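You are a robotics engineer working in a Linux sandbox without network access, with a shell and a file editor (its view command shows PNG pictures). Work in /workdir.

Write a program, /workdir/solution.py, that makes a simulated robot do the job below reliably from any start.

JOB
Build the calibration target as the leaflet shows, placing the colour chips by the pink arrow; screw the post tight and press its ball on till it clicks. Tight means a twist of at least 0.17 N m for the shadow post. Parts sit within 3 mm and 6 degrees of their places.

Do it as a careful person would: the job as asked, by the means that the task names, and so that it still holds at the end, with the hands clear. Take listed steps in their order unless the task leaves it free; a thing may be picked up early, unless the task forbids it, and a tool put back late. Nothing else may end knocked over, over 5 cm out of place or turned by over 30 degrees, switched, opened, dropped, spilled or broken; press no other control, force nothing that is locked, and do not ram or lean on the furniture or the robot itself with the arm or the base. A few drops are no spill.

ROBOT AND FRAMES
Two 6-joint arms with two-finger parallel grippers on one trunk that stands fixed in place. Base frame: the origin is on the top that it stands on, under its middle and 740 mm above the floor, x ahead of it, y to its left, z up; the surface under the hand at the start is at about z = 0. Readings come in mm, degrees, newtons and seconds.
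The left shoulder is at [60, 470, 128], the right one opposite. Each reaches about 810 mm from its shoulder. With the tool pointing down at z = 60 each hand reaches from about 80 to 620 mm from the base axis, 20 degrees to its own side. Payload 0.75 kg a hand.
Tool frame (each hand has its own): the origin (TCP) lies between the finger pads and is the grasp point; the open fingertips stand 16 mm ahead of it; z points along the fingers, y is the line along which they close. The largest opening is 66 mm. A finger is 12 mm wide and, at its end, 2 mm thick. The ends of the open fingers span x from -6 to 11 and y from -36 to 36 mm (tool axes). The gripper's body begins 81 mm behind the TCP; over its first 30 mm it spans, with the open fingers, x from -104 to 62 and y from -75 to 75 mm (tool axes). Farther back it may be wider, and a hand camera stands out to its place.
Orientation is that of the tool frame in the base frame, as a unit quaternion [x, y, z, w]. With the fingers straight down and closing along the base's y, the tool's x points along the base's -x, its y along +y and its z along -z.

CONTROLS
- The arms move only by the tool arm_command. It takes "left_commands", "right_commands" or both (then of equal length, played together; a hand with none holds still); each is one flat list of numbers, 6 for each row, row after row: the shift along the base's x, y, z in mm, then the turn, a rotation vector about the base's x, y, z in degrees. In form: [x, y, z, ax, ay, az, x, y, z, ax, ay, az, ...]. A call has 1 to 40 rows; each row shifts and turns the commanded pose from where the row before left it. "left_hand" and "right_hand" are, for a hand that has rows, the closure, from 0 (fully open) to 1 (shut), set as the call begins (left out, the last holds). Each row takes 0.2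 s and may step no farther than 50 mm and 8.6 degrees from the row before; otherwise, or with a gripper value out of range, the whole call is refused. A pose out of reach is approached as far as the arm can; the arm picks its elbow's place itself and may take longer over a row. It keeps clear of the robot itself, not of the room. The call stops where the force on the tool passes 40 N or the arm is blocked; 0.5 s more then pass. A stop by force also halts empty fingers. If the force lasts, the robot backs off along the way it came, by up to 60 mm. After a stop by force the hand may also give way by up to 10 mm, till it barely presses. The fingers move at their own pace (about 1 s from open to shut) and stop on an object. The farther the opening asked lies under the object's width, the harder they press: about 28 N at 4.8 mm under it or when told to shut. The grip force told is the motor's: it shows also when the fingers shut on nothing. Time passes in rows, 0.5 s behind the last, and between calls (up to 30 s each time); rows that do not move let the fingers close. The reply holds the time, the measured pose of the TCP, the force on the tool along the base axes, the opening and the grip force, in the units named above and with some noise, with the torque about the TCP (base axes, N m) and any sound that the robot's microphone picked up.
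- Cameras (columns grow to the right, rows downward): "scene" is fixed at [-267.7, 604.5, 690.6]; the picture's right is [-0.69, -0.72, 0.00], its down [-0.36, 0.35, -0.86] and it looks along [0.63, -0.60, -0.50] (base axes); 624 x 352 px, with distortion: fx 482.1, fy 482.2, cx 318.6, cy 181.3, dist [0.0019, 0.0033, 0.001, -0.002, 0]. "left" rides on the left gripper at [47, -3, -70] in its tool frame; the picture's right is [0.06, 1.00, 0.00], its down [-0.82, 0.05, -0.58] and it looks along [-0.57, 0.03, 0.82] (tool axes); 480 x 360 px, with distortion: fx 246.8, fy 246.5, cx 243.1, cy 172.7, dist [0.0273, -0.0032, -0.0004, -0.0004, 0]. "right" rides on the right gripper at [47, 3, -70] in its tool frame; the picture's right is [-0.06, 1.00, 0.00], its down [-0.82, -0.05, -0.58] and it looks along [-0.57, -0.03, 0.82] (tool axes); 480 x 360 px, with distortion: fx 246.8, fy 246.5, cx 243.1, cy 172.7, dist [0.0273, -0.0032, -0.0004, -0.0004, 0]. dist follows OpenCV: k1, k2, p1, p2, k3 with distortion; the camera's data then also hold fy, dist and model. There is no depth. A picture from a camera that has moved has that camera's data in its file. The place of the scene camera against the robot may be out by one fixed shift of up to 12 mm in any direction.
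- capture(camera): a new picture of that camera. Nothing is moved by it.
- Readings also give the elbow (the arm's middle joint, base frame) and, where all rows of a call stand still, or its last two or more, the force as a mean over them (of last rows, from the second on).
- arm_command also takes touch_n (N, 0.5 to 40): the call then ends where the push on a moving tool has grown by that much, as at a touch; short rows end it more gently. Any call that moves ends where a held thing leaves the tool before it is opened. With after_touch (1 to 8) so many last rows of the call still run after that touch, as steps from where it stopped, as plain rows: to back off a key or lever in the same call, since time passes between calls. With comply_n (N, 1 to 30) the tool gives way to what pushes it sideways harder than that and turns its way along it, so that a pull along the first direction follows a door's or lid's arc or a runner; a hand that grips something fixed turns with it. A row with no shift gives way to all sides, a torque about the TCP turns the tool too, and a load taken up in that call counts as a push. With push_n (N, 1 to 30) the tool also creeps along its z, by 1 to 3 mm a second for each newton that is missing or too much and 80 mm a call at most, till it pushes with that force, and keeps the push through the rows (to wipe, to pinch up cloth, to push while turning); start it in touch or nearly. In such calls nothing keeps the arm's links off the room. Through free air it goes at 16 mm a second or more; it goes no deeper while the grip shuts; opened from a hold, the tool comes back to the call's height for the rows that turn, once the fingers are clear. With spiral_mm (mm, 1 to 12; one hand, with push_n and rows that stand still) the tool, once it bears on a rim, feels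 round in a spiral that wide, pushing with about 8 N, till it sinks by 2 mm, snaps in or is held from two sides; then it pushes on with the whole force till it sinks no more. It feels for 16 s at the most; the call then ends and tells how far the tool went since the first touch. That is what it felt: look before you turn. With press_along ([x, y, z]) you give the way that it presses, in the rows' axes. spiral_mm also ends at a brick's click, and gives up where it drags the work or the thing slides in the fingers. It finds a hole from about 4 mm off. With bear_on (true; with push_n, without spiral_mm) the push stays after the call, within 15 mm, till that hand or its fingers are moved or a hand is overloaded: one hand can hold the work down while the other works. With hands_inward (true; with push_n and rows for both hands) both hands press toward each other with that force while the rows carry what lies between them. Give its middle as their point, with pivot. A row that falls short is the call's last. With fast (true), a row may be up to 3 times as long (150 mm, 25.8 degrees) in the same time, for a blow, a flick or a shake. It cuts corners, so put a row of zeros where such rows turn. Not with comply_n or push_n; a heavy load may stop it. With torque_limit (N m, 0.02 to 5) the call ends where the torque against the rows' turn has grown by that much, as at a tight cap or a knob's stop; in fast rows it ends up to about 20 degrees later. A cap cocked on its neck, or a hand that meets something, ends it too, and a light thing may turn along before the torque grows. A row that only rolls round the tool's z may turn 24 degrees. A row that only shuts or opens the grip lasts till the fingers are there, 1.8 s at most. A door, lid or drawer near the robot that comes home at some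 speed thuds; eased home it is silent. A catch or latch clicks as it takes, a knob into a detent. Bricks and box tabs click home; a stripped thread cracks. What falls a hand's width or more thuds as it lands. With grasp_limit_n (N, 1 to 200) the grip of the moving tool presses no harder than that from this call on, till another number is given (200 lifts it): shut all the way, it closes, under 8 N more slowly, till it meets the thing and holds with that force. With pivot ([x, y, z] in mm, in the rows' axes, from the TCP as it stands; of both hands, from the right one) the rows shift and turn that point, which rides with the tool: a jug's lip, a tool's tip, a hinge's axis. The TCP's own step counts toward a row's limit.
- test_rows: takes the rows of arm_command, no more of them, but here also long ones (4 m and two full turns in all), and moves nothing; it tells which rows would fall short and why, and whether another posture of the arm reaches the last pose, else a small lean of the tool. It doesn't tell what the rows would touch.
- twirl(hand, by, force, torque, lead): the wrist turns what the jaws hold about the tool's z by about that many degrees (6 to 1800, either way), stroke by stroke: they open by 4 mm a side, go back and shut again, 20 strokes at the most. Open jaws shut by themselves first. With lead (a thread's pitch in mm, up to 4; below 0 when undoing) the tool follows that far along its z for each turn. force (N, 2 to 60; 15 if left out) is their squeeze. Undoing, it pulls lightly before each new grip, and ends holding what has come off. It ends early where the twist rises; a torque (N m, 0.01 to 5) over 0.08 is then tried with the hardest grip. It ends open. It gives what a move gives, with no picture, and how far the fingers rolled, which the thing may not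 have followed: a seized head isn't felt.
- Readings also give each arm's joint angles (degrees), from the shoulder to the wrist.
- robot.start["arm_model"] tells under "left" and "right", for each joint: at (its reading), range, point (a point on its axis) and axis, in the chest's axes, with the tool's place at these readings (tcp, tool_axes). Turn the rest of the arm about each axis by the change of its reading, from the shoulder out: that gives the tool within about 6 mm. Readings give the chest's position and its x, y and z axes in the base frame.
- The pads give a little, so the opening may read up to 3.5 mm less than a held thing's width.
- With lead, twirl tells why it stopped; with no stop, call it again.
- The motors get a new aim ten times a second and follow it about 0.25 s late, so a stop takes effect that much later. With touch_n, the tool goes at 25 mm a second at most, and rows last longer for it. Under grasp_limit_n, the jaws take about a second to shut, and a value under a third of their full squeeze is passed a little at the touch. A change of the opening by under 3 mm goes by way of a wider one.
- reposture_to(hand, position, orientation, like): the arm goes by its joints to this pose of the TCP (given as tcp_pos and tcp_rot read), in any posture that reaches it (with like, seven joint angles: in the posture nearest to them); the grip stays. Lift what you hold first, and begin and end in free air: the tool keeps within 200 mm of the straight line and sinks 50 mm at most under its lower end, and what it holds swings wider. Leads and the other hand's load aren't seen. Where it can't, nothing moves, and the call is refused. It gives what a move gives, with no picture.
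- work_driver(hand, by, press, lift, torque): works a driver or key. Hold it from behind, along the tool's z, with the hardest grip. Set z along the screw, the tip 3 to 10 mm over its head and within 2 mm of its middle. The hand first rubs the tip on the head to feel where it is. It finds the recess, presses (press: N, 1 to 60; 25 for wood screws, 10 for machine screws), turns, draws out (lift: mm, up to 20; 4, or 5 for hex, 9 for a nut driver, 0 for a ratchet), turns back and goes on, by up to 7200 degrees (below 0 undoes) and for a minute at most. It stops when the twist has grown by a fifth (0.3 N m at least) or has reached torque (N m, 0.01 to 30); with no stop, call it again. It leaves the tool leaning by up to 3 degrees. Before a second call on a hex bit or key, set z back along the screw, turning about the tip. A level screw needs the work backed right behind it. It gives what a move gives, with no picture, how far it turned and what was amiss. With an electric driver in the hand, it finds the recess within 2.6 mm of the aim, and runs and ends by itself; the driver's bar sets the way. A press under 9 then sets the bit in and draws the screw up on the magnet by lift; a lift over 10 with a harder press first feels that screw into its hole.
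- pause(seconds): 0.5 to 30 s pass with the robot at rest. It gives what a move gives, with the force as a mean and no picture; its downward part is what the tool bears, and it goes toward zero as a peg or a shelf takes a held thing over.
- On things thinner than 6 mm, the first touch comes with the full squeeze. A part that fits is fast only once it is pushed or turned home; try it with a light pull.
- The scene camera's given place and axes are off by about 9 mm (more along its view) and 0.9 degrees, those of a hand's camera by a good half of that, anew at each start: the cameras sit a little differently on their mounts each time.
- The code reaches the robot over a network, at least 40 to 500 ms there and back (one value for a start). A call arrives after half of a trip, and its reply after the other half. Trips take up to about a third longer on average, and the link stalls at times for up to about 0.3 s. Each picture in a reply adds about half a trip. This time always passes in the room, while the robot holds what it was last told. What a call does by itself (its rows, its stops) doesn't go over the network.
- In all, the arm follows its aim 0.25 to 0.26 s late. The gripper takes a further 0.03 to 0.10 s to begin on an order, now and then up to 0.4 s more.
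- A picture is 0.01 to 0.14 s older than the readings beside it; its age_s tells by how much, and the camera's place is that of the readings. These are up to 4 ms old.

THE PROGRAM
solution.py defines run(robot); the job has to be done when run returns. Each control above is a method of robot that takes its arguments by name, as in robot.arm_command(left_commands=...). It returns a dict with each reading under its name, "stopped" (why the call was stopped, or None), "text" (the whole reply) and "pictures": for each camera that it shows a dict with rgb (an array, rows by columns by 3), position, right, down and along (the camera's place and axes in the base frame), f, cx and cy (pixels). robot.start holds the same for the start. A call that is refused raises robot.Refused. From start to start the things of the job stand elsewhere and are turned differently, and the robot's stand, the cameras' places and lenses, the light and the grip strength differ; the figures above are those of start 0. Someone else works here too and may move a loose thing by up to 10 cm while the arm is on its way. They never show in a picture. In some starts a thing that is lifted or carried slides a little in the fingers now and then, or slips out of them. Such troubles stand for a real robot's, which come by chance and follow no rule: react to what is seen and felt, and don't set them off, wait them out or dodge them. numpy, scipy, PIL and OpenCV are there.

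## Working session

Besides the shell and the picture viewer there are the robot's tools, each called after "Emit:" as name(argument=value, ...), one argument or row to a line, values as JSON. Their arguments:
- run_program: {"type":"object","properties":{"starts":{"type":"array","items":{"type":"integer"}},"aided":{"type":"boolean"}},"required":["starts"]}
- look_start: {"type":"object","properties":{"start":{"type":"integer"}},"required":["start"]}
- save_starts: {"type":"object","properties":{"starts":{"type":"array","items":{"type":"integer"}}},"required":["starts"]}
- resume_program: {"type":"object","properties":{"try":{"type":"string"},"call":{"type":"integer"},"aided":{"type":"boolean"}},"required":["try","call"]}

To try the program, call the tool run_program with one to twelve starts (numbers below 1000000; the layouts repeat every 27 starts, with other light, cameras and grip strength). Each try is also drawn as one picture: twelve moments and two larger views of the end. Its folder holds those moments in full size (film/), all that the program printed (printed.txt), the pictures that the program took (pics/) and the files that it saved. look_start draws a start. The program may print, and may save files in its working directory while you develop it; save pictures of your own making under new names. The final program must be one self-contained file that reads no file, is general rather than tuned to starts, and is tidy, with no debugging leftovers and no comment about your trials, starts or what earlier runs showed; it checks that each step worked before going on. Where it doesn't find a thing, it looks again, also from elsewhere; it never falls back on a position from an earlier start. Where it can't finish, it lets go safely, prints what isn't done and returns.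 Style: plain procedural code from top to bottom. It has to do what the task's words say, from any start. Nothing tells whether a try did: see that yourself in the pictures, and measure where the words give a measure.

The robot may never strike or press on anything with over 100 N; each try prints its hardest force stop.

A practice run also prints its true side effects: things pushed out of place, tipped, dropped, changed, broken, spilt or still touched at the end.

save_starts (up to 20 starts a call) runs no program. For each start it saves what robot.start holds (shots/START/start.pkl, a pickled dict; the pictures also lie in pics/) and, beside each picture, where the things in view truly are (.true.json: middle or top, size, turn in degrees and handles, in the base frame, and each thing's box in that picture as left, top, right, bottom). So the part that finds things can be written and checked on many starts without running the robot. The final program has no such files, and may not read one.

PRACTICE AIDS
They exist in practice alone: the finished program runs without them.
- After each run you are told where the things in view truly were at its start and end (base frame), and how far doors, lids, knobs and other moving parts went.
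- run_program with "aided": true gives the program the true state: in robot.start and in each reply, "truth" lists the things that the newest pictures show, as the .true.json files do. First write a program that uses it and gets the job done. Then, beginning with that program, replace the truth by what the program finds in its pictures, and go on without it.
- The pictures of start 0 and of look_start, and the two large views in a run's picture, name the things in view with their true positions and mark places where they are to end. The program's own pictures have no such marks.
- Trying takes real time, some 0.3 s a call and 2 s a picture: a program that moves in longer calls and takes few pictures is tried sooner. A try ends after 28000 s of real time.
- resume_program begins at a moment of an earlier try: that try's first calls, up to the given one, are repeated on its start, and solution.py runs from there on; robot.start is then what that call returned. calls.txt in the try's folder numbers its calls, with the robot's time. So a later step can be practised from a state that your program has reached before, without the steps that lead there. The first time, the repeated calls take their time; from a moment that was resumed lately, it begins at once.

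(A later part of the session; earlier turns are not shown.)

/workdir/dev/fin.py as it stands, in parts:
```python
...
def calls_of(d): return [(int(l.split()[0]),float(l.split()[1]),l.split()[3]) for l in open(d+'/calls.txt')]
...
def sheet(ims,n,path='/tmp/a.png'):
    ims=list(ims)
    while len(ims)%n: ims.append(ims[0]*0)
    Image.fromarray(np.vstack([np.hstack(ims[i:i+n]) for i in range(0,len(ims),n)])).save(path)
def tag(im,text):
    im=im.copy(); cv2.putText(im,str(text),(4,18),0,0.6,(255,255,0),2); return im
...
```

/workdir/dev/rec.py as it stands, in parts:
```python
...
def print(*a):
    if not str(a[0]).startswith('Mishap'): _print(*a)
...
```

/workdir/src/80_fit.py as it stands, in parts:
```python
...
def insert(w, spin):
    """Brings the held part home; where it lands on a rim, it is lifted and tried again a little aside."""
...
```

Emit:
run_program(
  starts=[135,138,139,140,141,143,144,145,146,147,156,149],
)

```text
start 135: the program ran to its end; ended at 726 s after 389 calls; force stops 0; side effects: none; picture: runs/047_start135/film.png
truly, at the start (base frame, mm): target plate middle [297.0, -223.0, 30.0], turned 165.0 degrees; black target ring middle [504.0, -250.0, 17.0], turned -76.0 degrees; grey target ring middle [508.0, -447.0, 17.0], turned 27.0 degrees; white target ring middle [331.0, -518.0, 15.0], turned -75.0 degrees; red colour chip middle [497.0, 12.0, 19.0], turned 124.0 degrees; orange colour chip middle [360.0, 12.0, 19.0], turned -104.0 degrees; yellow colour chip middle [288.0, 87.0, 9.0], turned -3.0 degrees; green colour chip middle [506.0, -52.0, 19.0], turned -122.0 degrees; blue colour chip middle [311.0, -35.0, 19.0], turned 51.0 degrees; purple colour chip middle [230.0, -29.0, 19.0], turned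 -130.0 degrees; shadow post middle [449.0, -279.0, 42.0], turned -164.0 degrees; post ball middle [411.0, -497.0, 20.0], turned -66.0 degrees; blue t-shirt middle [508.0, 408.0, 39.0], its own corners (two of the hem, then the upper outer ends) [[569.0, 434.0, 5.0], [518.0, 386.0, 5.0], [401.0, 419.0, 5.0], [484.0, 448.0, 5.0]], the middle of its top edge [492.0, 429.0, 82.0], 17% lying open; laundry basket middle [490.0, 288.0, 38.0], turned -180.0 degrees; orange t-shirt middle [480.0, 189.0, 39.0], its own corners (two of the hem, then the upper outer ends) [[475.0, 108.0, 6.0], [457.0, 184.0, 5.0], [578.0, 206.0, 5.0], [407.0, 128.0, 7.0]], the middle of its top edge [533.0, 281.0, 6.0], 17% lying open; target kit board middle [360.0, -232.0, 8.0], turned -90.0 degrees
truly, at the end (base frame, mm): target plate middle [297.0, -223.0, 30.0], turned 165.0 degrees; black target ring middle [297.0, -223.0, 32.0], turned 149.0 degrees; grey target ring middle [297.0, -223.0, 33.0], turned -95.0 degrees; white target ring middle [297.0, -223.0, 33.0], turned 58.0 degrees; red colour chip middle [281.0, -281.0, 35.0], turned 165.0 degrees; orange colour chip middle [254.0, -180.0, 35.0], turned -135.0 degrees; yellow colour chip middle [355.0, -208.0, 35.0], turned 15.0 degrees; green colour chip middle [239.0, -238.0, 35.0], turned -166.0 degrees; blue colour chip middle [340.0, -266.0, 35.0], turned 45.0 degrees; purple colour chip middle [313.0, -165.0, 35.0], turned -105.0 degrees; shadow post middle [297.0, -223.0, 70.0], turned -9.0 degrees; post ball middle [297.0, -223.0, 105.0], turned -23.0 degrees; blue t-shirt middle [508.0, 408.0, 39.0], its own corners (two of the hem, then the upper outer ends) [[569.0, 434.0, 5.0], [518.0, 386.0, 5.0], [401.0, 419.0,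 5.0], [484.0, 448.0, 5.0]], the middle of its top edge [492.0, 429.0, 82.0], 17% lying open; target kit board middle [360.0, -232.0, 8.0], turned -90.0 degrees; laundry basket middle [490.0, 288.0, 38.0], turned -180.0 degrees; orange t-shirt middle [480.0, 189.0, 39.0], its own corners (two of the hem, then the upper outer ends) [[475.0, 108.0, 6.0], [457.0, 184.0, 5.0], [578.0, 206.0, 5.0], [407.0, 128.0, 7.0]], the middle of its top edge [533.0, 281.0, 6.0], 17% lying open
The calibration target is built; the post was tightened with 0.29 N m.

start 138: the program ran to its end; ended at 848 s after 414 calls; force stops 0; side effects: none; picture: runs/047_start138/film.png
truly, at the start (base frame, mm): target plate middle [360.0, -187.0, 30.0], turned -90.0 degrees; black target ring middle [326.0, -439.0, 17.0], turned -95.0 degrees; grey target ring middle [460.0, -519.0, 14.0], turned 8.0 degrees; white target ring middle [256.0, -370.0, 17.0], turned -127.0 degrees; red colour chip middle [430.0, 13.0, 19.0], turned -82.0 degrees; orange colour chip middle [385.0, 2.0, 19.0], turned 102.0 degrees; yellow colour chip middle [267.0, 45.0, 19.0], turned 173.0 degrees; green colour chip middle [467.0, -33.0, 19.0], turned 6.0 degrees; blue colour chip middle [299.0, -45.0, 19.0], turned -170.0 degrees; purple colour chip middle [195.0, -66.0, 9.0], turned 24.0 degrees; shadow post middle [418.0, -423.0, 42.0], turned -61.0 degrees; post ball middle [285.0, -486.0, 20.0], turned 10.0 degrees; blue t-shirt middle [508.0, 408.0, 39.0], its own corners (two of the hem, then the upper outer ends) [[569.0, 433.0, 5.0], [518.0, 386.0, 5.0], [401.0, 419.0, 5.0], [484.0, 448.0, 5.0]], the middle of its top edge [492.0, 428.0, 82.0], 17% lying open; laundry basket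 middle [490.0, 287.0, 38.0], turned -180.0 degrees; target kit board middle [360.0, -232.0, 8.0], turned -90.0 degrees; orange t-shirt middle [480.0, 189.0, 39.0], its own corners (two of the hem, then the upper outer ends) [[475.0, 108.0, 6.0], [457.0, 184.0, 5.0], [578.0, 205.0, 5.0], [407.0, 128.0, 7.0]], the middle of its top edge [533.0, 281.0, 6.0], 17% lying open
truly, at the end (base frame, mm): target plate middle [360.0, -187.0, 30.0], turned -90.0 degrees; black target ring middle [360.0, -187.0, 32.0], turned -53.0 degrees; grey target ring middle [360.0, -188.0, 33.0], turned 144.0 degrees; white target ring middle [360.0, -188.0, 33.0], turned -113.0 degrees; red colour chip middle [420.0, -187.0, 35.0], turned -90.0 degrees; orange colour chip middle [330.0, -239.0, 35.0], turned 60.0 degrees; yellow colour chip middle [330.0, -135.0, 35.0], turned 121.0 degrees; green colour chip middle [390.0, -239.0, 35.0], turned 30.0 degrees; blue colour chip middle [390.0, -135.0, 35.0], turned 150.0 degrees; purple colour chip middle [300.0, -187.0, 35.0], turned 0.0 degrees; shadow post middle [360.0, -187.0, 70.0], turned 51.0 degrees; post ball middle [360.0, -187.0, 105.0], turned 58.0 degrees; target kit board middle [360.0, -232.0, 8.0], turned -90.0 degrees; leaflet middle [630.0, -188.0, 133.0], turned -90.0 degrees; blue t-shirt middle [508.0, 408.0, 39.0], its own corners (two of the hem, then the upper outer ends) [[569.0, 433.0, 5.0], [518.0, 386.0, 5.0], [401.0, 419.0, 5.0], [484.0, 448.0, 5.0]], the middle of its top edge [492.0, 428.0, 82.0], 17% lying open; laundry basket middle [490.0, 287.0, 38.0], turned -180.0 degrees
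The calibration target is built; the post was tightened with 0.28 N m.

start 139: the program ran to its end; ended at 814 s after 447 calls; force stops 0; side effects: none; picture: runs/047_start139/film.png
truly, at the start (base frame, mm): target plate middle [392.0, -188.0, 30.0], turned -159.0 degrees; black target ring middle [328.0, -519.0, 13.0], turned 156.0 degrees; grey target ring middle [195.0, -366.0, 12.0], turned -78.0 degrees; white target ring middle [408.0, -399.0, 17.0], turned 83.0 degrees; red colour chip middle [402.0, 39.0, 19.0], turned -164.0 degrees; orange colour chip middle [336.0, -7.0, 19.0], turned 73.0 degrees; yellow colour chip middle [232.0, -21.0, 19.0], turned -123.0 degrees; green colour chip middle [430.0, -47.0, 19.0], turned -70.0 degrees; blue colour chip middle [386.0, -52.0, 19.0], turned 100.0 degrees; purple colour chip middle [243.0, -102.0, 19.0], turned 49.0 degrees; shadow post middle [501.0, -495.0, 42.0], turned -166.0 degrees; post ball middle [474.0, -362.0, 20.0], turned -111.0 degrees; blue t-shirt middle [508.0, 408.0, 39.0], its own corners (two of the hem, then the upper outer ends) [[569.0, 433.0, 5.0], [518.0, 386.0, 5.0], [401.0, 419.0, 5.0], [484.0, 448.0, 5.0]], the middle of its top edge [492.0, 428.0, 82.0], 17% lying open; laundry basket middle [490.0, 287.0, 38.0], turned -180.0 degrees; target kit board middle [360.0, -232.0, 8.0], turned -90.0 degrees; orange t-shirt middle [480.0, 189.0, 39.0], its own corners (two of the hem, then the upper outer ends) [[475.0, 108.0, 6.0], [457.0, 184.0, 5.0], [578.0, 205.0, 5.0], [407.0, 128.0, 7.0]], the middle of its top edge [533.0, 281.0, 6.0], 17% lying open
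truly, at the end (base frame, mm): target plate middle [392.0, -189.0, 30.0], turned -159.0 degrees; black target ring middle [392.0, -188.0, 32.0], turned -84.0 degrees; grey target ring middle [391.0, -188.0, 33.0], turned -27.0 degrees; white target ring middle [392.0, -189.0, 33.0], turned 106.0 degrees; red colour chip middle [413.0, -245.0, 35.0], turned -69.0 degrees; orange colour chip middle [333.0, -179.0, 35.0], turned 80.0 degrees; yellow colour chip middle [430.0, -143.0, 35.0], turned -129.0 degrees; green colour chip middle [354.0, -235.0, 35.0], turned -39.0 degrees; blue colour chip middle [451.0, -199.0, 35.0], turned 81.0 degrees; purple colour chip middle [371.0, -133.0, 35.0], turned 21.0 degrees; shadow post middle [392.0, -189.0, 70.0], turned 13.0 degrees; post ball middle [392.0, -189.0, 105.0], turned -120.0 degrees; leaflet middle [624.0, -195.0, 133.0], turned -90.0 degrees; target kit board middle [360.0, -232.0, 8.0], turned -90.0 degrees; blue t-shirt middle [508.0, 408.0, 39.0], its own corners (two of the hem, then the upper outer ends) [[569.0, 433.0, 5.0], [518.0, 386.0, 5.0], [401.0, 419.0, 5.0], [484.0, 448.0, 5.0]], the middle of its top edge [492.0, 428.0, 82.0], 17% lying open; laundry basket middle [490.0, 287.0, 38.0], turned -180.0 degrees
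The calibration target is built; the post was tightened with 0.28 N m.

start 140: the program ran to its end; ended at 710 s after 391 calls; force stops 0; side effects: none; picture: runs/047_start140/film.png
truly, at the start (base frame, mm): target plate middle [360.0, -187.0, 30.0], turned -90.0 degrees; black target ring middle [204.0, -228.0, 13.0], turned 69.0 degrees; grey target ring middle [107.0, -327.0, 7.0], turned 121.0 degrees; white target ring middle [471.0, -383.0, 17.0], turned -19.0 degrees; red colour chip middle [411.0, 36.0, 19.0], turned 73.0 degrees; orange colour chip middle [329.0, 5.0, 19.0], turned 140.0 degrees; yellow colour chip middle [243.0, 45.0, 19.0], turned 150.0 degrees; green colour chip middle [430.0, -47.0, 19.0], turned -70.0 degrees; blue colour chip middle [350.0, -47.0, 19.0], turned -96.0 degrees; purple colour chip middle [216.0, -32.0, 19.0], turned -17.0 degrees; shadow post middle [386.0, -335.0, 42.0], turned 11.0 degrees; post ball middle [186.0, -122.0, 10.0], turned 116.0 degrees; target kit board middle [360.0, -232.0, 8.0], turned -90.0 degrees; orange t-shirt middle [480.0, 189.0, 39.0], its own corners (two of the hem, then the upper outer ends) [[475.0, 108.0, 6.0], [457.0, 184.0, 5.0], [578.0, 205.0, 5.0], [407.0, 128.0, 7.0]], the middle of its top edge [533.0, 281.0, 6.0], 17% lying open; leaflet middle [629.0, -225.0, 133.0], turned -89.0 degrees; laundry basket middle [490.0, 287.0, 38.0], turned -180.0 degrees
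truly, at the end (base frame, mm): target plate middle [360.0, -187.0, 30.0], turned -90.0 degrees; black target ring middle [360.0, -186.0, 32.0], turned -69.0 degrees; grey target ring middle [360.0, -186.0, 33.0], turned 92.0 degrees; white target ring middle [360.0, -185.0, 33.0], turned -15.0 degrees; red colour chip middle [420.0, -187.0, 35.0], turned -180.0 degrees; orange colour chip middle [329.0, -239.0, 35.0], turned 150.0 degrees; yellow colour chip middle [330.0, -135.0, 35.0], turned 120.0 degrees; green colour chip middle [390.0, -239.0, 35.0], turned -59.0 degrees; blue colour chip middle [390.0, -135.0, 35.0], turned -120.0 degrees; purple colour chip middle [300.0, -187.0, 35.0], turned 0.0 degrees; shadow post middle [360.0, -187.0, 70.0], turned 168.0 degrees; post ball middle [360.0, -187.0, 105.0], turned 118.0 degrees; target kit board middle [360.0, -232.0, 8.0], turned -90.0 degrees; leaflet middle [629.0, -225.0, 133.0], turned -89.0 degrees; blue t-shirt middle [508.0, 408.0, 39.0], its own corners (two of the hem, then the upper outer ends) [[569.0, 433.0, 5.0], [518.0, 386.0, 5.0], [401.0, 419.0, 5.0], [484.0, 448.0, 5.0]], the middle of its top edge [492.0, 428.0, 82.0], 17% lying open; laundry basket middle [490.0, 287.0, 38.0], turned -180.0 degrees
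The calibration target is built; the post was tightened with 0.28 N m.

start 141: the program ran to its end; ended at 809 s after 443 calls; force stops 0; side effects: none; picture: runs/047_start141/film.png
truly, at the start (base frame, mm): target plate middle [360.0, -187.0, 30.0], turned -90.0 degrees; black target ring middle [341.0, -404.0, 17.0], turned 20.0 degrees; grey target ring middle [483.0, -353.0, 17.0], turned -100.0 degrees; white target ring middle [395.0, -497.0, 17.0], turned -180.0 degrees; red colour chip middle [366.0, 1.0, 19.0], turned -27.0 degrees; orange colour chip middle [322.0, 18.0, 19.0], turned 96.0 degrees; yellow colour chip middle [229.0, 69.0, 9.0], turned 172.0 degrees; green colour chip middle [413.0, -39.0, 19.0], turned 135.0 degrees; blue colour chip middle [280.0, -33.0, 19.0], turned 108.0 degrees; purple colour chip middle [190.0, -88.0, 11.0], turned -106.0 degrees; shadow post middle [406.0, -331.0, 42.0], turned -2.0 degrees; post ball middle [178.0, -136.0, 10.0], turned -68.0 degrees; blue t-shirt middle [508.0, 408.0, 39.0], its own corners (two of the hem, then the upper outer ends) [[569.0, 434.0, 5.0], [518.0, 386.0, 5.0], [401.0, 419.0, 5.0], [484.0, 448.0, 5.0]], the middle of its top edge [492.0, 429.0, 82.0], 17% lying open; laundry basket middle [490.0, 288.0, 38.0], turned -180.0 degrees; orange t-shirt middle [480.0, 189.0, 39.0], its own corners (two of the hem, then the upper outer ends) [[475.0, 108.0, 6.0], [457.0, 184.0, 5.0], [578.0, 206.0, 5.0], [407.0, 128.0, 7.0]], the middle of its top edge [533.0, 281.0, 6.0], 17% lying open; target kit board middle [360.0, -232.0, 8.0], turned -90.0 degrees
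truly, at the end (base frame, mm): target plate middle [360.0, -187.0, 30.0], turned -90.0 degrees; black target ring middle [361.0, -187.0, 32.0], turned 53.0 degrees; grey target ring middle [360.0, -187.0, 33.0], turned -115.0 degrees; white target ring middle [361.0, -188.0, 33.0], turned -134.0 degrees; red colour chip middle [420.0, -187.0, 35.0], turned 0.0 degrees; orange colour chip middle [330.0, -239.0, 35.0], turned 60.0 degrees; yellow colour chip middle [331.0, -135.0, 35.0], turned 120.0 degrees; green colour chip middle [391.0, -239.0, 35.0], turned 120.0 degrees; blue colour chip middle [390.0, -135.0, 35.0], turned 60.0 degrees; purple colour chip middle [300.0, -187.0, 35.0], turned 0.0 degrees; shadow post middle [360.0, -187.0, 70.0], turned 129.0 degrees; post ball middle [360.0, -187.0, 105.0], turned -99.0 degrees; target kit board middle [360.0, -232.0, 8.0], turned -90.0 degrees; blue t-shirt middle [508.0, 408.0, 39.0], its own corners (two of the hem, then the upper outer ends) [[569.0, 434.0, 5.0], [518.0, 386.0, 5.0], [401.0, 419.0, 5.0], [484.0, 448.0, 5.0]], the middle of its top edge [492.0, 429.0, 82.0], 17% lying open; leaflet middle [630.0, -188.0, 133.0], turned -90.0 degrees; laundry basket middle [490.0, 288.0, 38.0], turned -180.0 degrees
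Mishap: the fingers did not close on the black ring
The calibration target is built; the post was tightened with 0.28 N m.

start 143: the program ran to its end; ended at 875 s after 427 calls; force stops 0; side effects: none; picture: runs/047_start143/film.png
truly, at the start (base frame, mm): target plate middle [384.0, -262.0, 30.0], turned 157.0 degrees; black target ring middle [205.0, -200.0, 14.0], turned 139.0 degrees; grey target ring middle [143.0, -298.0, 7.0], turned 7.0 degrees; white target ring middle [497.0, -443.0, 17.0], turned -174.0 degrees; red colour chip middle [430.0, 13.0, 19.0], turned -82.0 degrees; orange colour chip middle [336.0, 35.0, 19.0], turned 131.0 degrees; yellow colour chip middle [299.0, 106.0, 9.0], turned -38.0 degrees; green colour chip middle [471.0, -21.0, 19.0], turned -145.0 degrees; blue colour chip middle [337.0, -77.0, 19.0], turned 73.0 degrees; purple colour chip middle [242.0, -41.0, 19.0], turned -146.0 degrees; shadow post middle [304.0, -511.0, 42.0], turned 74.0 degrees; post ball middle [240.0, -486.0, 20.0], turned -166.0 degrees; blue t-shirt middle [508.0, 408.0, 39.0], its own corners (two of the hem, then the upper outer ends) [[569.0, 434.0, 5.0], [518.0, 386.0, 5.0], [401.0, 419.0, 5.0], [484.0, 448.0, 5.0]], the middle of its top edge [492.0, 429.0, 82.0], 17% lying open; target kit board middle [360.0, -232.0, 8.0], turned -90.0 degrees; laundry basket middle [490.0, 288.0, 38.0], turned -180.0 degrees; orange t-shirt middle [480.0, 189.0, 39.0], its own corners (two of the hem, then the upper outer ends) [[475.0, 108.0, 6.0], [457.0, 184.0, 5.0], [578.0, 206.0, 5.0], [407.0, 128.0, 7.0]], the middle of its top edge [533.0, 281.0, 6.0], 17% lying open
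truly, at the end (base frame, mm): target plate middle [384.0, -262.0, 30.0], turned 157.0 degrees; black target ring middle [385.0, -261.0, 32.0], turned 101.0 degrees; grey target ring middle [384.0, -262.0, 33.0], turned -16.0 degrees; white target ring middle [384.0, -262.0, 33.0], turned 72.0 degrees; red colour chip middle [360.0, -317.0, 35.0], turned -113.0 degrees; orange colour chip middle [348.0, -214.0, 35.0], turned 127.0 degrees; yellow colour chip middle [444.0, -255.0, 35.0], turned -83.0 degrees; green colour chip middle [325.0, -269.0, 35.0], turned -173.0 degrees; blue colour chip middle [420.0, -310.0, 35.0], turned 36.0 degrees; purple colour chip middle [408.0, -207.0, 35.0], turned -113.0 degrees; shadow post middle [384.0, -262.0, 70.0], turned -92.0 degrees; post ball middle [384.0, -262.0, 105.0], turned -129.0 degrees; target kit board middle [360.0, -232.0, 8.0], turned -90.0 degrees; leaflet middle [630.0, -188.0, 133.0], turned -90.0 degrees; blue t-shirt middle [508.0, 408.0, 39.0], its own corners (two of the hem, then the upper outer ends) [[569.0, 434.0, 5.0], [518.0, 386.0, 5.0], [401.0, 419.0, 5.0], [484.0, 448.0, 5.0]], the middle of its top edge [492.0, 429.0, 82.0], 17% lying open; laundry basket middle [490.0, 288.0, 38.0], turned -180.0 degrees
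Mishap: the black ring has been moved
The calibration target is built; the post was tightened with 0.25 N m.

start 144: the program ran to its end; ended at 857 s after 459 calls; force stops 0; side effects: none; picture: runs/047_start144/film.png
truly, at the start (base frame, mm): target plate middle [357.0, -202.0, 30.0], turned -90.0 degrees; black target ring middle [248.0, -472.0, 17.0], turned -97.0 degrees; grey target ring middle [298.0, -381.0, 17.0], turned 21.0 degrees; white target ring middle [468.0, -420.0, 17.0], turned -22.0 degrees; red colour chip middle [482.0, 28.0, 19.0], turned -96.0 degrees; orange colour chip middle [305.0, 112.0, 9.0], turned -168.0 degrees; yellow colour chip middle [241.0, 73.0, 9.0], turned 50.0 degrees; green colour chip middle [460.0, -48.0, 19.0], turned -12.0 degrees; blue colour chip middle [374.0, 5.0, 19.0], turned 126.0 degrees; purple colour chip middle [199.0, -42.0, 15.0], turned 136.0 degrees; shadow post middle [211.0, -390.0, 42.0], turned 73.0 degrees; post ball middle [173.0, -145.0, 10.0], turned 92.0 degrees; blue t-shirt middle [508.0, 408.0, 39.0], its own corners (two of the hem, then the upper outer ends) [[569.0, 434.0, 5.0], [518.0, 386.0, 5.0], [401.0, 419.0, 5.0], [484.0, 448.0, 5.0]], the middle of its top edge [492.0, 429.0, 82.0], 17% lying open; laundry basket middle [490.0, 288.0, 38.0], turned -180.0 degrees; orange t-shirt middle [480.0, 189.0, 39.0], its own corners (two of the hem, then the upper outer ends) [[475.0, 108.0, 6.0], [457.0, 184.0, 5.0], [578.0, 206.0, 5.0], [407.0, 128.0, 7.0]], the middle of its top edge [533.0, 281.0, 6.0], 17% lying open; target kit board middle [357.0, -247.0, 8.0], turned -90.0 degrees
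truly, at the end (base frame, mm): target plate middle [357.0, -202.0, 30.0], turned -90.0 degrees; black target ring middle [358.0, -202.0, 32.0], turned -22.0 degrees; grey target ring middle [359.0, -202.0, 33.0], turned 106.0 degrees; white target ring middle [359.0, -202.0, 33.0], turned 12.0 degrees; red colour chip middle [417.0, -202.0, 35.0], turned 90.0 degrees; orange colour chip middle [327.0, -253.0, 35.0], turned 150.0 degrees; yellow colour chip middle [328.0, -149.0, 35.0], turned 29.0 degrees; green colour chip middle [388.0, -254.0, 35.0], turned -60.0 degrees; blue colour chip middle [388.0, -150.0, 35.0], turned 60.0 degrees; purple colour chip middle [297.0, -202.0, 35.0], turned 180.0 degrees; shadow post middle [357.0, -202.0, 70.0], turned -154.0 degrees; post ball middle [357.0, -202.0, 105.0], turned 62.0 degrees; blue t-shirt middle [508.0, 408.0, 39.0], its own corners (two of the hem, then the upper outer ends) [[569.0, 434.0, 5.0], [518.0, 386.0, 5.0], [401.0, 419.0, 5.0], [484.0, 448.0, 5.0]], the middle of its top edge [492.0, 429.0, 82.0], 17% lying open; target kit board middle [357.0, -247.0, 8.0], turned -90.0 degrees; leaflet middle [628.0, -228.0, 133.0], turned -91.0 degrees; laundry basket middle [490.0, 288.0, 38.0], turned -180.0 degrees
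Mishap: the orange chip has been moved
Mishap: the orange chip slipped out of the fingers
The calibration target is built; the post was tightened with 0.27 N m.

start 145: the program ran to its end; ended at 821 s after 426 calls; force stops 0; side effects: none; picture: runs/047_start145/film.png
truly, at the start (base frame, mm): target plate middle [360.0, -187.0, 30.0], turned -90.0 degrees; black target ring middle [305.0, -446.0, 17.0], turned -48.0 degrees; grey target ring middle [478.0, -467.0, 17.0], turned 45.0 degrees; white target ring middle [216.0, -457.0, 17.0], turned 15.0 degrees; red colour chip middle [436.0, 42.0, 19.0], turned 79.0 degrees; orange colour chip middle [302.0, 58.0, 14.0], turned -50.0 degrees; yellow colour chip middle [232.0, 24.0, 19.0], turned 27.0 degrees; green colour chip middle [426.0, -26.0, 19.0], turned 81.0 degrees; blue colour chip middle [248.0, -38.0, 19.0], turned -19.0 degrees; purple colour chip middle [176.0, -61.0, 9.0], turned 41.0 degrees; shadow post middle [281.0, -493.0, 42.0], turned 177.0 degrees; post ball middle [444.0, -398.0, 20.0], turned 34.0 degrees; blue t-shirt middle [508.0, 408.0, 39.0], its own corners (two of the hem, then the upper outer ends) [[569.0, 434.0, 5.0], [518.0, 386.0, 5.0], [401.0, 419.0, 5.0], [484.0, 448.0, 5.0]], the middle of its top edge [492.0, 429.0, 82.0], 17% lying open; laundry basket middle [490.0, 288.0, 38.0], turned -180.0 degrees; orange t-shirt middle [480.0, 189.0, 39.0], its own corners (two of the hem, then the upper outer ends) [[475.0, 108.0, 6.0], [457.0, 184.0, 5.0], [578.0, 206.0, 5.0], [407.0, 128.0, 7.0]], the middle of its top edge [533.0, 281.0, 6.0], 17% lying open; target kit board middle [360.0, -232.0, 8.0], turned -90.0 degrees
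truly, at the end (base frame, mm): target plate middle [360.0, -187.0, 30.0], turned -90.0 degrees; black target ring middle [361.0, -187.0, 32.0], turned -18.0 degrees; grey target ring middle [360.0, -187.0, 33.0], turned 148.0 degrees; white target ring middle [359.0, -187.0, 33.0], turned 57.0 degrees; red colour chip middle [420.0, -187.0, 35.0], turned 0.0 degrees; orange colour chip middle [330.0, -239.0, 35.0], turned 150.0 degrees; yellow colour chip middle [330.0, -135.0, 35.0], turned 30.0 degrees; green colour chip middle [390.0, -239.0, 35.0], turned 30.0 degrees; blue colour chip middle [390.0, -135.0, 35.0], turned -29.0 degrees; purple colour chip middle [300.0, -187.0, 35.0], turned 0.0 degrees; shadow post middle [360.0, -187.0, 70.0], turned 16.0 degrees; post ball middle [360.0, -187.0, 105.0], turned 63.0 degrees; target kit board middle [360.0, -232.0, 8.0], turned -90.0 degrees; blue t-shirt middle [508.0, 408.0, 39.0], its own corners (two of the hem, then the upper outer ends) [[569.0, 434.0, 5.0], [518.0, 386.0, 5.0], [401.0, 419.0, 5.0], [484.0, 448.0, 5.0]], the middle of its top edge [492.0, 429.0, 82.0], 17% lying open; leaflet middle [630.0, -188.0, 133.0], turned -90.0 degrees; laundry basket middle [490.0, 288.0, 38.0], turned -180.0 degrees
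The calibration target is built; the post was tightened with 0.27 N m.

start 146: the program ran to its end; ended at 845 s after 418 calls; force stops 0; side effects: none; picture: runs/047_start146/film.png
truly, at the start (base frame, mm): target plate middle [355.0, -190.0, 30.0], turned -92.0 degrees; black target ring middle [486.0, -411.0, 17.0], turned -162.0 degrees; grey target ring middle [188.0, -186.0, 12.0], turned -41.0 degrees; white target ring middle [367.0, -500.0, 17.0], turned 176.0 degrees; red colour chip middle [492.0, 10.0, 19.0], turned -148.0 degrees; orange colour chip middle [310.0, 23.0, 19.0], turned 180.0 degrees; yellow colour chip middle [247.0, 66.0, 9.0], turned 51.0 degrees; green colour chip middle [395.0, -36.0, 19.0], turned 70.0 degrees; blue colour chip middle [350.0, -50.0, 19.0], turned -98.0 degrees; purple colour chip middle [222.0, -13.0, 19.0], turned 144.0 degrees; shadow post middle [373.0, -381.0, 42.0], turned -48.0 degrees; post ball middle [226.0, -393.0, 20.0], turned -6.0 degrees; blue t-shirt middle [508.0, 408.0, 39.0], its own corners (two of the hem, then the upper outer ends) [[569.0, 433.0, 5.0], [518.0, 386.0, 5.0], [401.0, 419.0, 5.0], [484.0, 448.0, 5.0]], the middle of its top edge [492.0, 428.0, 82.0], 17% lying open; target kit board middle [353.0, -235.0, 8.0], turned -92.0 degrees; laundry basket middle [490.0, 287.0, 38.0], turned -180.0 degrees; orange t-shirt middle [480.0, 189.0, 39.0], its own corners (two of the hem, then the upper outer ends) [[475.0, 108.0, 6.0], [457.0, 184.0, 5.0], [578.0, 205.0, 5.0], [407.0, 128.0, 7.0]], the middle of its top edge [533.0, 281.0, 6.0], 17% lying open
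truly, at the end (base frame, mm): target plate middle [354.0, -190.0, 30.0], turned -92.0 degrees; black target ring middle [355.0, -190.0, 32.0], turned 104.0 degrees; grey target ring middle [355.0, -189.0, 33.0], turned 3.0 degrees; white target ring middle [355.0, -189.0, 33.0], turned -142.0 degrees; red colour chip middle [414.0, -192.0, 35.0], turned 178.0 degrees; orange colour chip middle [323.0, -241.0, 35.0], turned 148.0 degrees; yellow colour chip middle [326.0, -137.0, 35.0], turned -152.0 degrees; green colour chip middle [382.0, -243.0, 35.0], turned 118.0 degrees; blue colour chip middle [386.0, -140.0, 35.0], turned -122.0 degrees; purple colour chip middle [294.0, -188.0, 35.0], turned 178.0 degrees; shadow post middle [354.0, -190.0, 70.0], turned 117.0 degrees; post ball middle [354.0, -190.0, 105.0], turned 6.0 degrees; target kit board middle [353.0, -235.0, 8.0], turned -92.0 degrees; leaflet middle [630.0, -188.0, 133.0], turned -90.0 degrees; blue t-shirt middle [508.0, 408.0, 39.0], its own corners (two of the hem, then the upper outer ends) [[569.0, 433.0, 5.0], [518.0, 386.0, 5.0], [401.0, 419.0, 5.0], [484.0, 448.0, 5.0]], the middle of its top edge [492.0, 428.0, 82.0], 17% lying open; laundry basket middle [490.0, 287.0, 38.0], turned -180.0 degrees
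Mishap: the fingers met something on their way to the green chip
The calibration target is built; the post was tightened with 0.29 N m.

start 147: the program ran to its end; ended at 883 s after 455 calls; force stops 0; side effects: none; picture: runs/047_start147/film.png
truly, at the start (base frame, mm): target plate middle [297.0, -222.0, 30.0], turned 71.0 degrees; black target ring middle [497.0, -342.0, 17.0], turned -179.0 degrees; grey target ring middle [402.0, -402.0, 17.0], turned 25.0 degrees; white target ring middle [297.0, -525.0, 13.0], turned 82.0 degrees; red colour chip middle [396.0, 43.0, 19.0], turned -92.0 degrees; orange colour chip middle [312.0, 95.0, 9.0], turned -14.0 degrees; yellow colour chip middle [208.0, 64.0, 9.0], turned 59.0 degrees; green colour chip middle [490.0, -4.0, 19.0], turned 1.0 degrees; blue colour chip middle [350.0, -47.0, 19.0], turned -96.0 degrees; purple colour chip middle [273.0, -3.0, 19.0], turned 20.0 degrees; shadow post middle [222.0, -456.0, 42.0], turned 126.0 degrees; post ball middle [412.0, -544.0, 10.0], turned -33.0 degrees; blue t-shirt middle [508.0, 408.0, 39.0], its own corners (two of the hem, then the upper outer ends) [[569.0, 434.0, 5.0], [518.0, 386.0, 5.0], [401.0, 419.0, 5.0], [484.0, 448.0, 5.0]], the middle of its top edge [492.0, 429.0, 82.0], 17% lying open; laundry basket middle [490.0, 288.0, 38.0], turned -180.0 degrees; target kit board middle [360.0, -232.0, 8.0], turned -90.0 degrees; orange t-shirt middle [480.0, 189.0, 39.0], its own corners (two of the hem, then the upper outer ends) [[475.0, 108.0, 6.0], [457.0, 184.0, 5.0], [578.0, 206.0, 5.0], [407.0, 128.0, 7.0]], the middle of its top edge [533.0, 281.0, 6.0], 17% lying open
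truly, at the end (base frame, mm): target plate middle [297.0, -223.0, 30.0], turned 70.0 degrees; black target ring middle [297.0, -223.0, 32.0], turned 85.0 degrees; grey target ring middle [297.0, -222.0, 33.0], turned 51.0 degrees; white target ring middle [297.0, -223.0, 33.0], turned -148.0 degrees; red colour chip middle [240.0, -203.0, 35.0], turned 70.0 degrees; orange colour chip middle [342.0, -184.0, 35.0], turned 130.0 degrees; yellow colour chip middle [307.0, -282.0, 35.0], turned -80.0 degrees; green colour chip middle [286.0, -164.0, 35.0], turned -80.0 degrees; blue colour chip middle [251.0, -262.0, 35.0], turned -140.0 degrees; purple colour chip middle [353.0, -243.0, 35.0], turned 71.0 degrees; shadow post middle [297.0, -223.0, 70.0], turned -60.0 degrees; post ball middle [297.0, -223.0, 105.0], turned 76.0 degrees; target kit board middle [360.0, -232.0, 8.0], turned -90.0 degrees; blue t-shirt middle [508.0, 408.0, 39.0], its own corners (two of the hem, then the upper outer ends) [[569.0, 434.0, 5.0], [518.0, 386.0, 5.0], [401.0, 419.0, 5.0], [484.0, 448.0, 5.0]], the middle of its top edge [492.0, 429.0, 82.0], 17% lying open; laundry basket middle [490.0, 288.0, 38.0], turned -180.0 degrees; leaflet middle [630.0, -188.0, 133.0], turned -90.0 degrees
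The calibration target is built; the post was tightened with 0.31 N m.

start 156: the program ran to its end; ended at 732 s after 414 calls; force stops 0; side effects: none; picture: runs/047_start156/film.png
truly, at the start (base frame, mm): target plate middle [214.0, -204.0, 30.0], turned 24.0 degrees; black target ring middle [474.0, -490.0, 17.0], turned -123.0 degrees; grey target ring middle [439.0, -174.0, 17.0], turned -72.0 degrees; white target ring middle [211.0, -375.0, 17.0], turned 25.0 degrees; red colour chip middle [421.0, 2.0, 19.0], turned -82.0 degrees; orange colour chip middle [314.0, 84.0, 9.0], turned 130.0 degrees; yellow colour chip middle [242.0, 100.0, 9.0], turned 138.0 degrees; green colour chip middle [398.0, -53.0, 19.0], turned -61.0 degrees; blue colour chip middle [302.0, -63.0, 19.0], turned 46.0 degrees; purple colour chip middle [184.0, -35.0, 11.0], turned 112.0 degrees; shadow post middle [232.0, -464.0, 42.0], turned 17.0 degrees; post ball middle [363.0, -540.0, 10.0], turned -63.0 degrees; blue t-shirt middle [508.0, 408.0, 39.0], its own corners (two of the hem, then the upper outer ends) [[569.0, 434.0, 5.0], [518.0, 386.0, 5.0], [401.0, 419.0, 5.0], [484.0, 448.0, 5.0]], the middle of its top edge [492.0, 429.0, 82.0], 17% lying open; laundry basket middle [490.0, 288.0, 38.0], turned -180.0 degrees; orange t-shirt middle [480.0, 189.0, 39.0], its own corners (two of the hem, then the upper outer ends) [[475.0, 108.0, 6.0], [457.0, 184.0, 5.0], [578.0, 206.0, 5.0], [407.0, 128.0, 7.0]], the middle of its top edge [533.0, 281.0, 6.0], 17% lying open; target kit board middle [350.0, -243.0, 8.0], turned -90.0 degrees
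truly, at the end (base frame, mm): target plate middle [214.0, -204.0, 30.0], turned 24.0 degrees; black target ring middle [214.0, -203.0, 32.0], turned -9.0 degrees; grey target ring middle [214.0, -203.0, 33.0], turned -48.0 degrees; white target ring middle [214.0, -203.0, 33.0], turned 47.0 degrees; red colour chip middle [190.0, -149.0, 35.0], turned -66.0 degrees; orange colour chip middle [274.0, -209.0, 35.0], turned -5.0 degrees; yellow colour chip middle [179.0, -252.0, 35.0], turned 144.0 degrees; green colour chip middle [249.0, -155.0, 35.0], turned -36.0 degrees; blue colour chip middle [155.0, -198.0, 35.0], turned 84.0 degrees; shadow post middle [214.0, -204.0, 70.0], turned -148.0 degrees; post ball middle [214.0, -204.0, 105.0], turned 80.0 degrees; blue t-shirt middle [508.0, 408.0, 39.0], its own corners (two of the hem, then the upper outer ends) [[569.0, 434.0, 5.0], [518.0, 386.0, 5.0], [401.0, 419.0, 5.0], [484.0, 448.0, 5.0]], the middle of its top edge [492.0, 429.0, 82.0], 17% lying open; target kit board middle [350.0, -243.0, 8.0], turned -90.0 degrees; laundry basket middle [490.0, 288.0, 38.0], turned -180.0 degrees; orange t-shirt middle [480.0, 189.0, 39.0], its own corners (two of the hem, then the upper outer ends) [[475.0, 108.0, 6.0], [457.0, 184.0, 5.0], [578.0, 206.0, 5.0], [407.0, 128.0, 7.0]], the middle of its top edge [533.0, 281.0, 6.0], 17% lying open
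The calibration target is built; the post was tightened with 0.27 N m.

start 149: the program ran to its end; ended at 963 s after 447 calls; force stops 0; side effects: none; picture: runs/047_start149/film.png
truly, at the start (base frame, mm): target plate middle [180.0, -245.0, 26.0], turned 24.0 degrees; black target ring middle [460.0, -144.0, 17.0], turned -7.0 degrees; grey target ring middle [486.0, -299.0, 17.0], turned -32.0 degrees; white target ring middle [399.0, -413.0, 17.0], turned 159.0 degrees; red colour chip middle [397.0, -27.0, 19.0], turned 82.0 degrees; orange colour chip middle [350.0, 13.0, 19.0], turned -105.0 degrees; yellow colour chip middle [308.0, 1.0, 19.0], turned -169.0 degrees; green colour chip middle [500.0, -104.0, 19.0], turned 78.0 degrees; blue colour chip middle [349.0, -47.0, 19.0], turned -97.0 degrees; purple colour chip middle [279.0, -83.0, 19.0], turned -166.0 degrees; shadow post middle [372.0, -178.0, 42.0], turned 142.0 degrees; post ball middle [412.0, -314.0, 20.0], turned -158.0 degrees; blue t-shirt middle [508.0, 408.0, 39.0], its own corners (two of the hem, then the upper outer ends) [[569.0, 434.0, 5.0], [518.0, 386.0, 5.0], [401.0, 419.0, 5.0], [484.0, 448.0, 5.0]], the middle of its top edge [492.0, 429.0, 82.0], 17% lying open; laundry basket middle [490.0, 288.0, 38.0], turned -180.0 degrees; target kit board middle [356.0, -232.0, 8.0], turned -91.0 degrees; orange t-shirt middle [480.0, 189.0, 39.0], its own corners (two of the hem, then the upper outer ends) [[475.0, 108.0, 6.0], [457.0, 184.0, 5.0], [578.0, 206.0, 5.0], [407.0, 128.0, 7.0]], the middle of its top edge [533.0, 281.0, 6.0], 17% lying open
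truly, at the end (base frame, mm): target plate middle [179.0, -245.0, 26.0], turned 24.0 degrees; black target ring middle [179.0, -245.0, 28.0], turned 33.0 degrees; grey target ring middle [179.0, -244.0, 28.0], turned -10.0 degrees; white target ring middle [179.0, -244.0, 28.0], turned -148.0 degrees; red colour chip middle [154.0, -190.0, 28.0], turned 114.0 degrees; orange colour chip middle [238.0, -252.0, 35.0], turned -96.0 degrees; yellow colour chip middle [143.0, -294.0, 27.0], turned -126.0 degrees; green colour chip middle [214.0, -197.0, 33.0], turned 144.0 degrees; blue colour chip middle [119.0, -239.0, 25.0], turned -97.0 degrees; purple colour chip middle [203.0, -300.0, 32.0], turned -156.0 degrees; shadow post middle [176.0, -245.0, 66.0], turned -57.0 degrees; post ball middle [173.0, -245.0, 101.0], turned -105.0 degrees; blue t-shirt middle [508.0, 408.0, 39.0], its own corners (two of the hem, then the upper outer ends) [[569.0, 434.0, 5.0], [518.0, 386.0, 5.0], [401.0, 419.0, 5.0], [484.0, 448.0, 5.0]], the middle of its top edge [492.0, 429.0, 82.0], 17% lying open; target kit board middle [356.0, -233.0, 8.0], turned -91.0 degrees; laundry basket middle [490.0, 288.0, 38.0], turned -180.0 degrees; orange t-shirt middle [480.0, 189.0, 39.0], its own corners (two of the hem, then the upper outer ends) [[475.0, 108.0, 6.0], [457.0, 184.0, 5.0], [578.0, 206.0, 5.0], [407.0, 128.0, 7.0]], the middle of its top edge [533.0, 281.0, 6.0], 17% lying open
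Mishap: the plate was not where it had been
Mishap: the plate was not where it had been
Mishap: the plate was not where it had been
The calibration target is built; the post was tightened with 0.27 N m.
```

View /workdir/runs/047_start156/film.png

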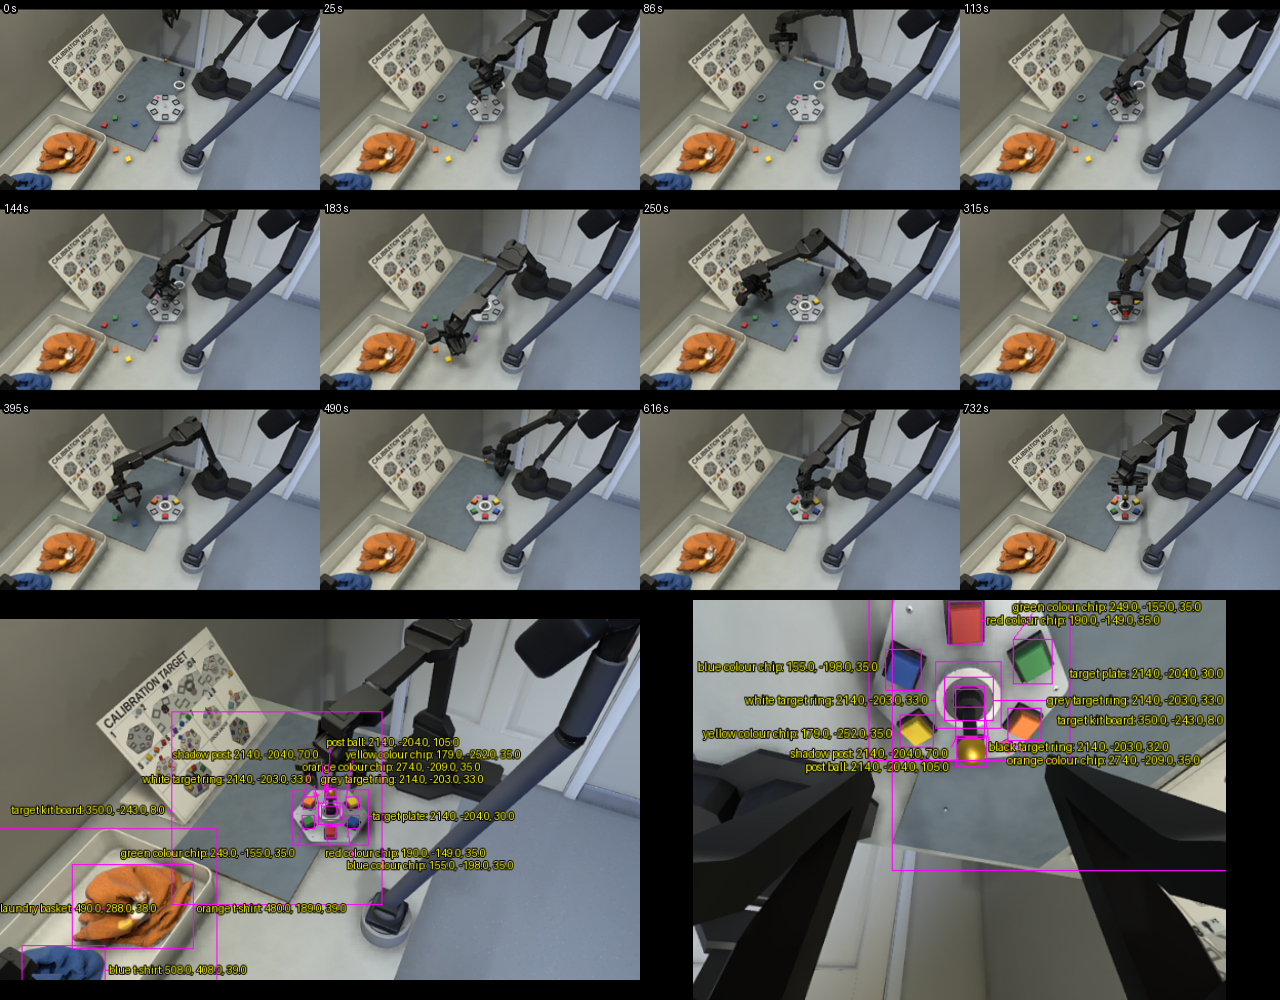

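```bash
cd /workdir; cat dev/fin.py; ls runs/047_start156/pics | tail -12; tail -12 runs/047_start156/calls.txt | cut -c1-160
```

```text
"""offline world from the pictures of a final-build run"""
from off import *
def calls_of(d): return [(int(l.split()[0]),float(l.split()[1]),l.split()[3]) for l in open(d+'/calls.txt')]
def world_of(run):
    d=glob.glob('/workdir/runs/'+run)[0]; s=int(d.split('start')[-1]); start=pickle.load(open(f'/workdir/shots/{s%27}/start.pkl','rb'))
    fs=sorted(glob.glob(d+'/pics/*_right.png'),key=lambda f:int(os.path.basename(f).split('_')[0]))
    caps=[c for c in calls_of(d) if c[2]=='capture']; fs=fs[len(fs)-len(caps):]
    r=Fake(start); w=new_world(r); views=[]
    for f,c in zip(fs,caps):
        r.pic=load_pic(f)
        tool=reported_camera(r.pic)@inv(w['nominal_mount']); w['joints']=reach(dict(w,offsets=np.zeros(6),level=np.eye(4)),tool[None])[0][0]
        v=look(w); v['rgb']=r.pic['rgb']; v['call'],v['t']=c[:2]; views.append(v)
    w['finger_mount']=w['mount']=mount_from_fingers(w,views[:8])
    find_plate(w,[locate_view(w,v) for v in views[:8]])
    S=[]
    for v in views[8:16]:
        place,_=plate_in_view(locate_view(w,v),w['plate'])
        if place is not None:
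            S.append((v['joints'],inv(v['camera'])@nearest_sixth(place,w['plate']))); solve_calibration(w,S)
    views=[locate_view(w,v) for v in views]
    w['plate']=turn_to_arrow(views[8:16],w['plate'])
    px=[project(v,apply(w['plate'],32*circle(12))) for v in views[8:16]]
    w['white']=np.median(np.vstack([sample(v['colour'],a[is_free(v['free'],a)]) for v,a in zip(views[8:16],px)]),axis=0)
    return w,views
def sheet(ims,n,path='/tmp/a.png'):
    ims=list(ims)
    while len(ims)%n: ims.append(ims[0]*0)
    Image.fromarray(np.vstack([np.hstack(ims[i:i+n]) for i in range(0,len(ims),n)])).save(path)
def tag(im,text):
    im=im.copy(); cv2.putText(im,str(text),(4,18),0,0.6,(255,255,0),2); return im
def cached(run):
    w,V=pickle.load(open(f'/tmp/W_{run}.pkl','rb'))
    for v in V:
        v['colour']=cv2.GaussianBlur(np.asarray(v['rgb'],np.float32),(0,0),0.7); v['grey']=cv2.cvtColor(v['colour'],cv2.COLOR_RGB2GRAY); v['edges']=edge_field(v['colour'])
    return w,V
437_right.json
437_right.png
442_right.json
442_right.png
449_right.json
449_right.png
451_right.json
451_right.png
454_right.json
454_right.png
456_right.json
456_right.png
403 713.3 s arm_command
404 714.6 s arm_command
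405 716.4 s arm_command
406 716.5 s capture
407 718.0 s arm_command
408 718.1 s capture
409 722.2 s arm_command
410 722.3 s capture
411 729.7 s arm_command
412 729.8 s capture
413 731.2 s arm_command
414 732.2 s arm_command
```

```bash
cd /workdir; python3 - <<'E'
import glob,os,numpy as np
from PIL import Image
fs=sorted(glob.glob('runs/047_start156/pics/*_right.png'),key=lambda f:int(os.path.basename(f).split('_')[0]))[-4:]
ims=[np.array(Image.open(f).convert('RGB').crop((110,40,370,250)).resize((650,525),Image.LANCZOS)) for f in fs]
Image.fromarray(np.vstack([np.hstack(ims[:2]),np.hstack(ims[2:])])).save('/tmp/a.png')
E
```

```text
(no output)
```

View /tmp/a.png

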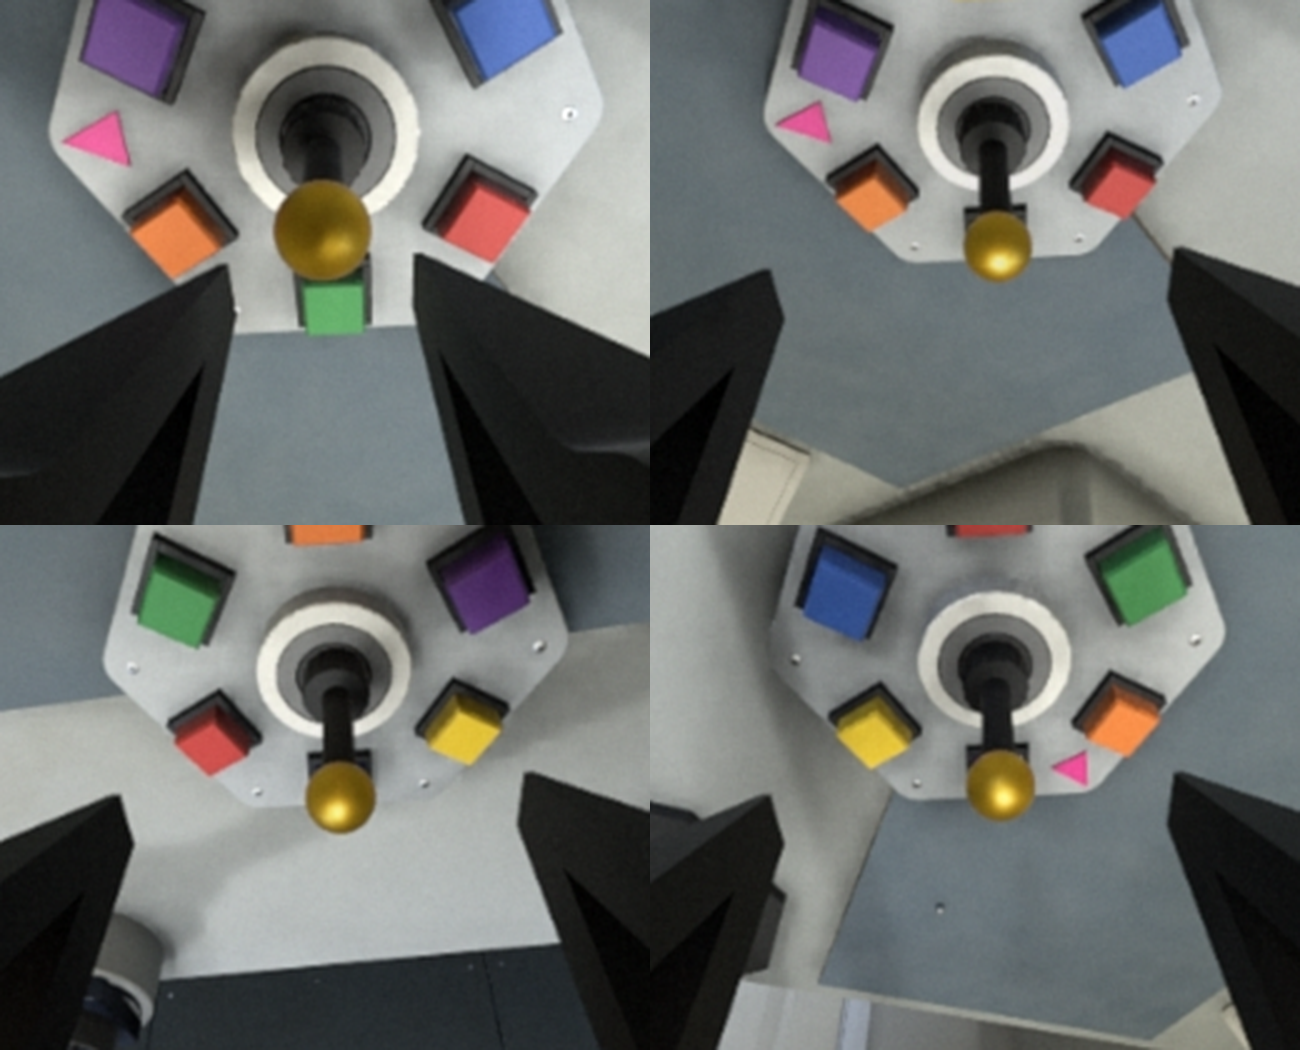

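```bash
cd /workdir; cat runs/047_start144/printed.txt; grep -v "arm_command$\|capture$" runs/047_start144/calls.txt | head; python3 - <<'E'
import glob,os,sys
sys.path.insert(0,'dev')
from fin import *
d='/workdir/runs/047_start144'
fs=sorted(glob.glob(d+'/pics/*_right.png'),key=lambda f:int(os.path.basename(f).split('_')[0]))
caps=[c for c in calls_of(d) if c[2]=='capture']; fs=fs[len(fs)-len(caps):]
sel=[(f,c) for f,c in zip(fs,caps) if 130<=c[0]<=215]
print(len(sel))
sheet([tag(cv2.resize(np.array(Image.open(f).convert('RGB')),(320,240)),f"{c[0]} {c[1]:.0f}s") for f,c in sel[:25]],5)
E
```

```text
Mishap: the orange chip has been moved
Mishap: the orange chip slipped out of the fingers
The calibration target is built; the post was tightened with 0.27 N m.
1 0.8 s reposture_to
25
```

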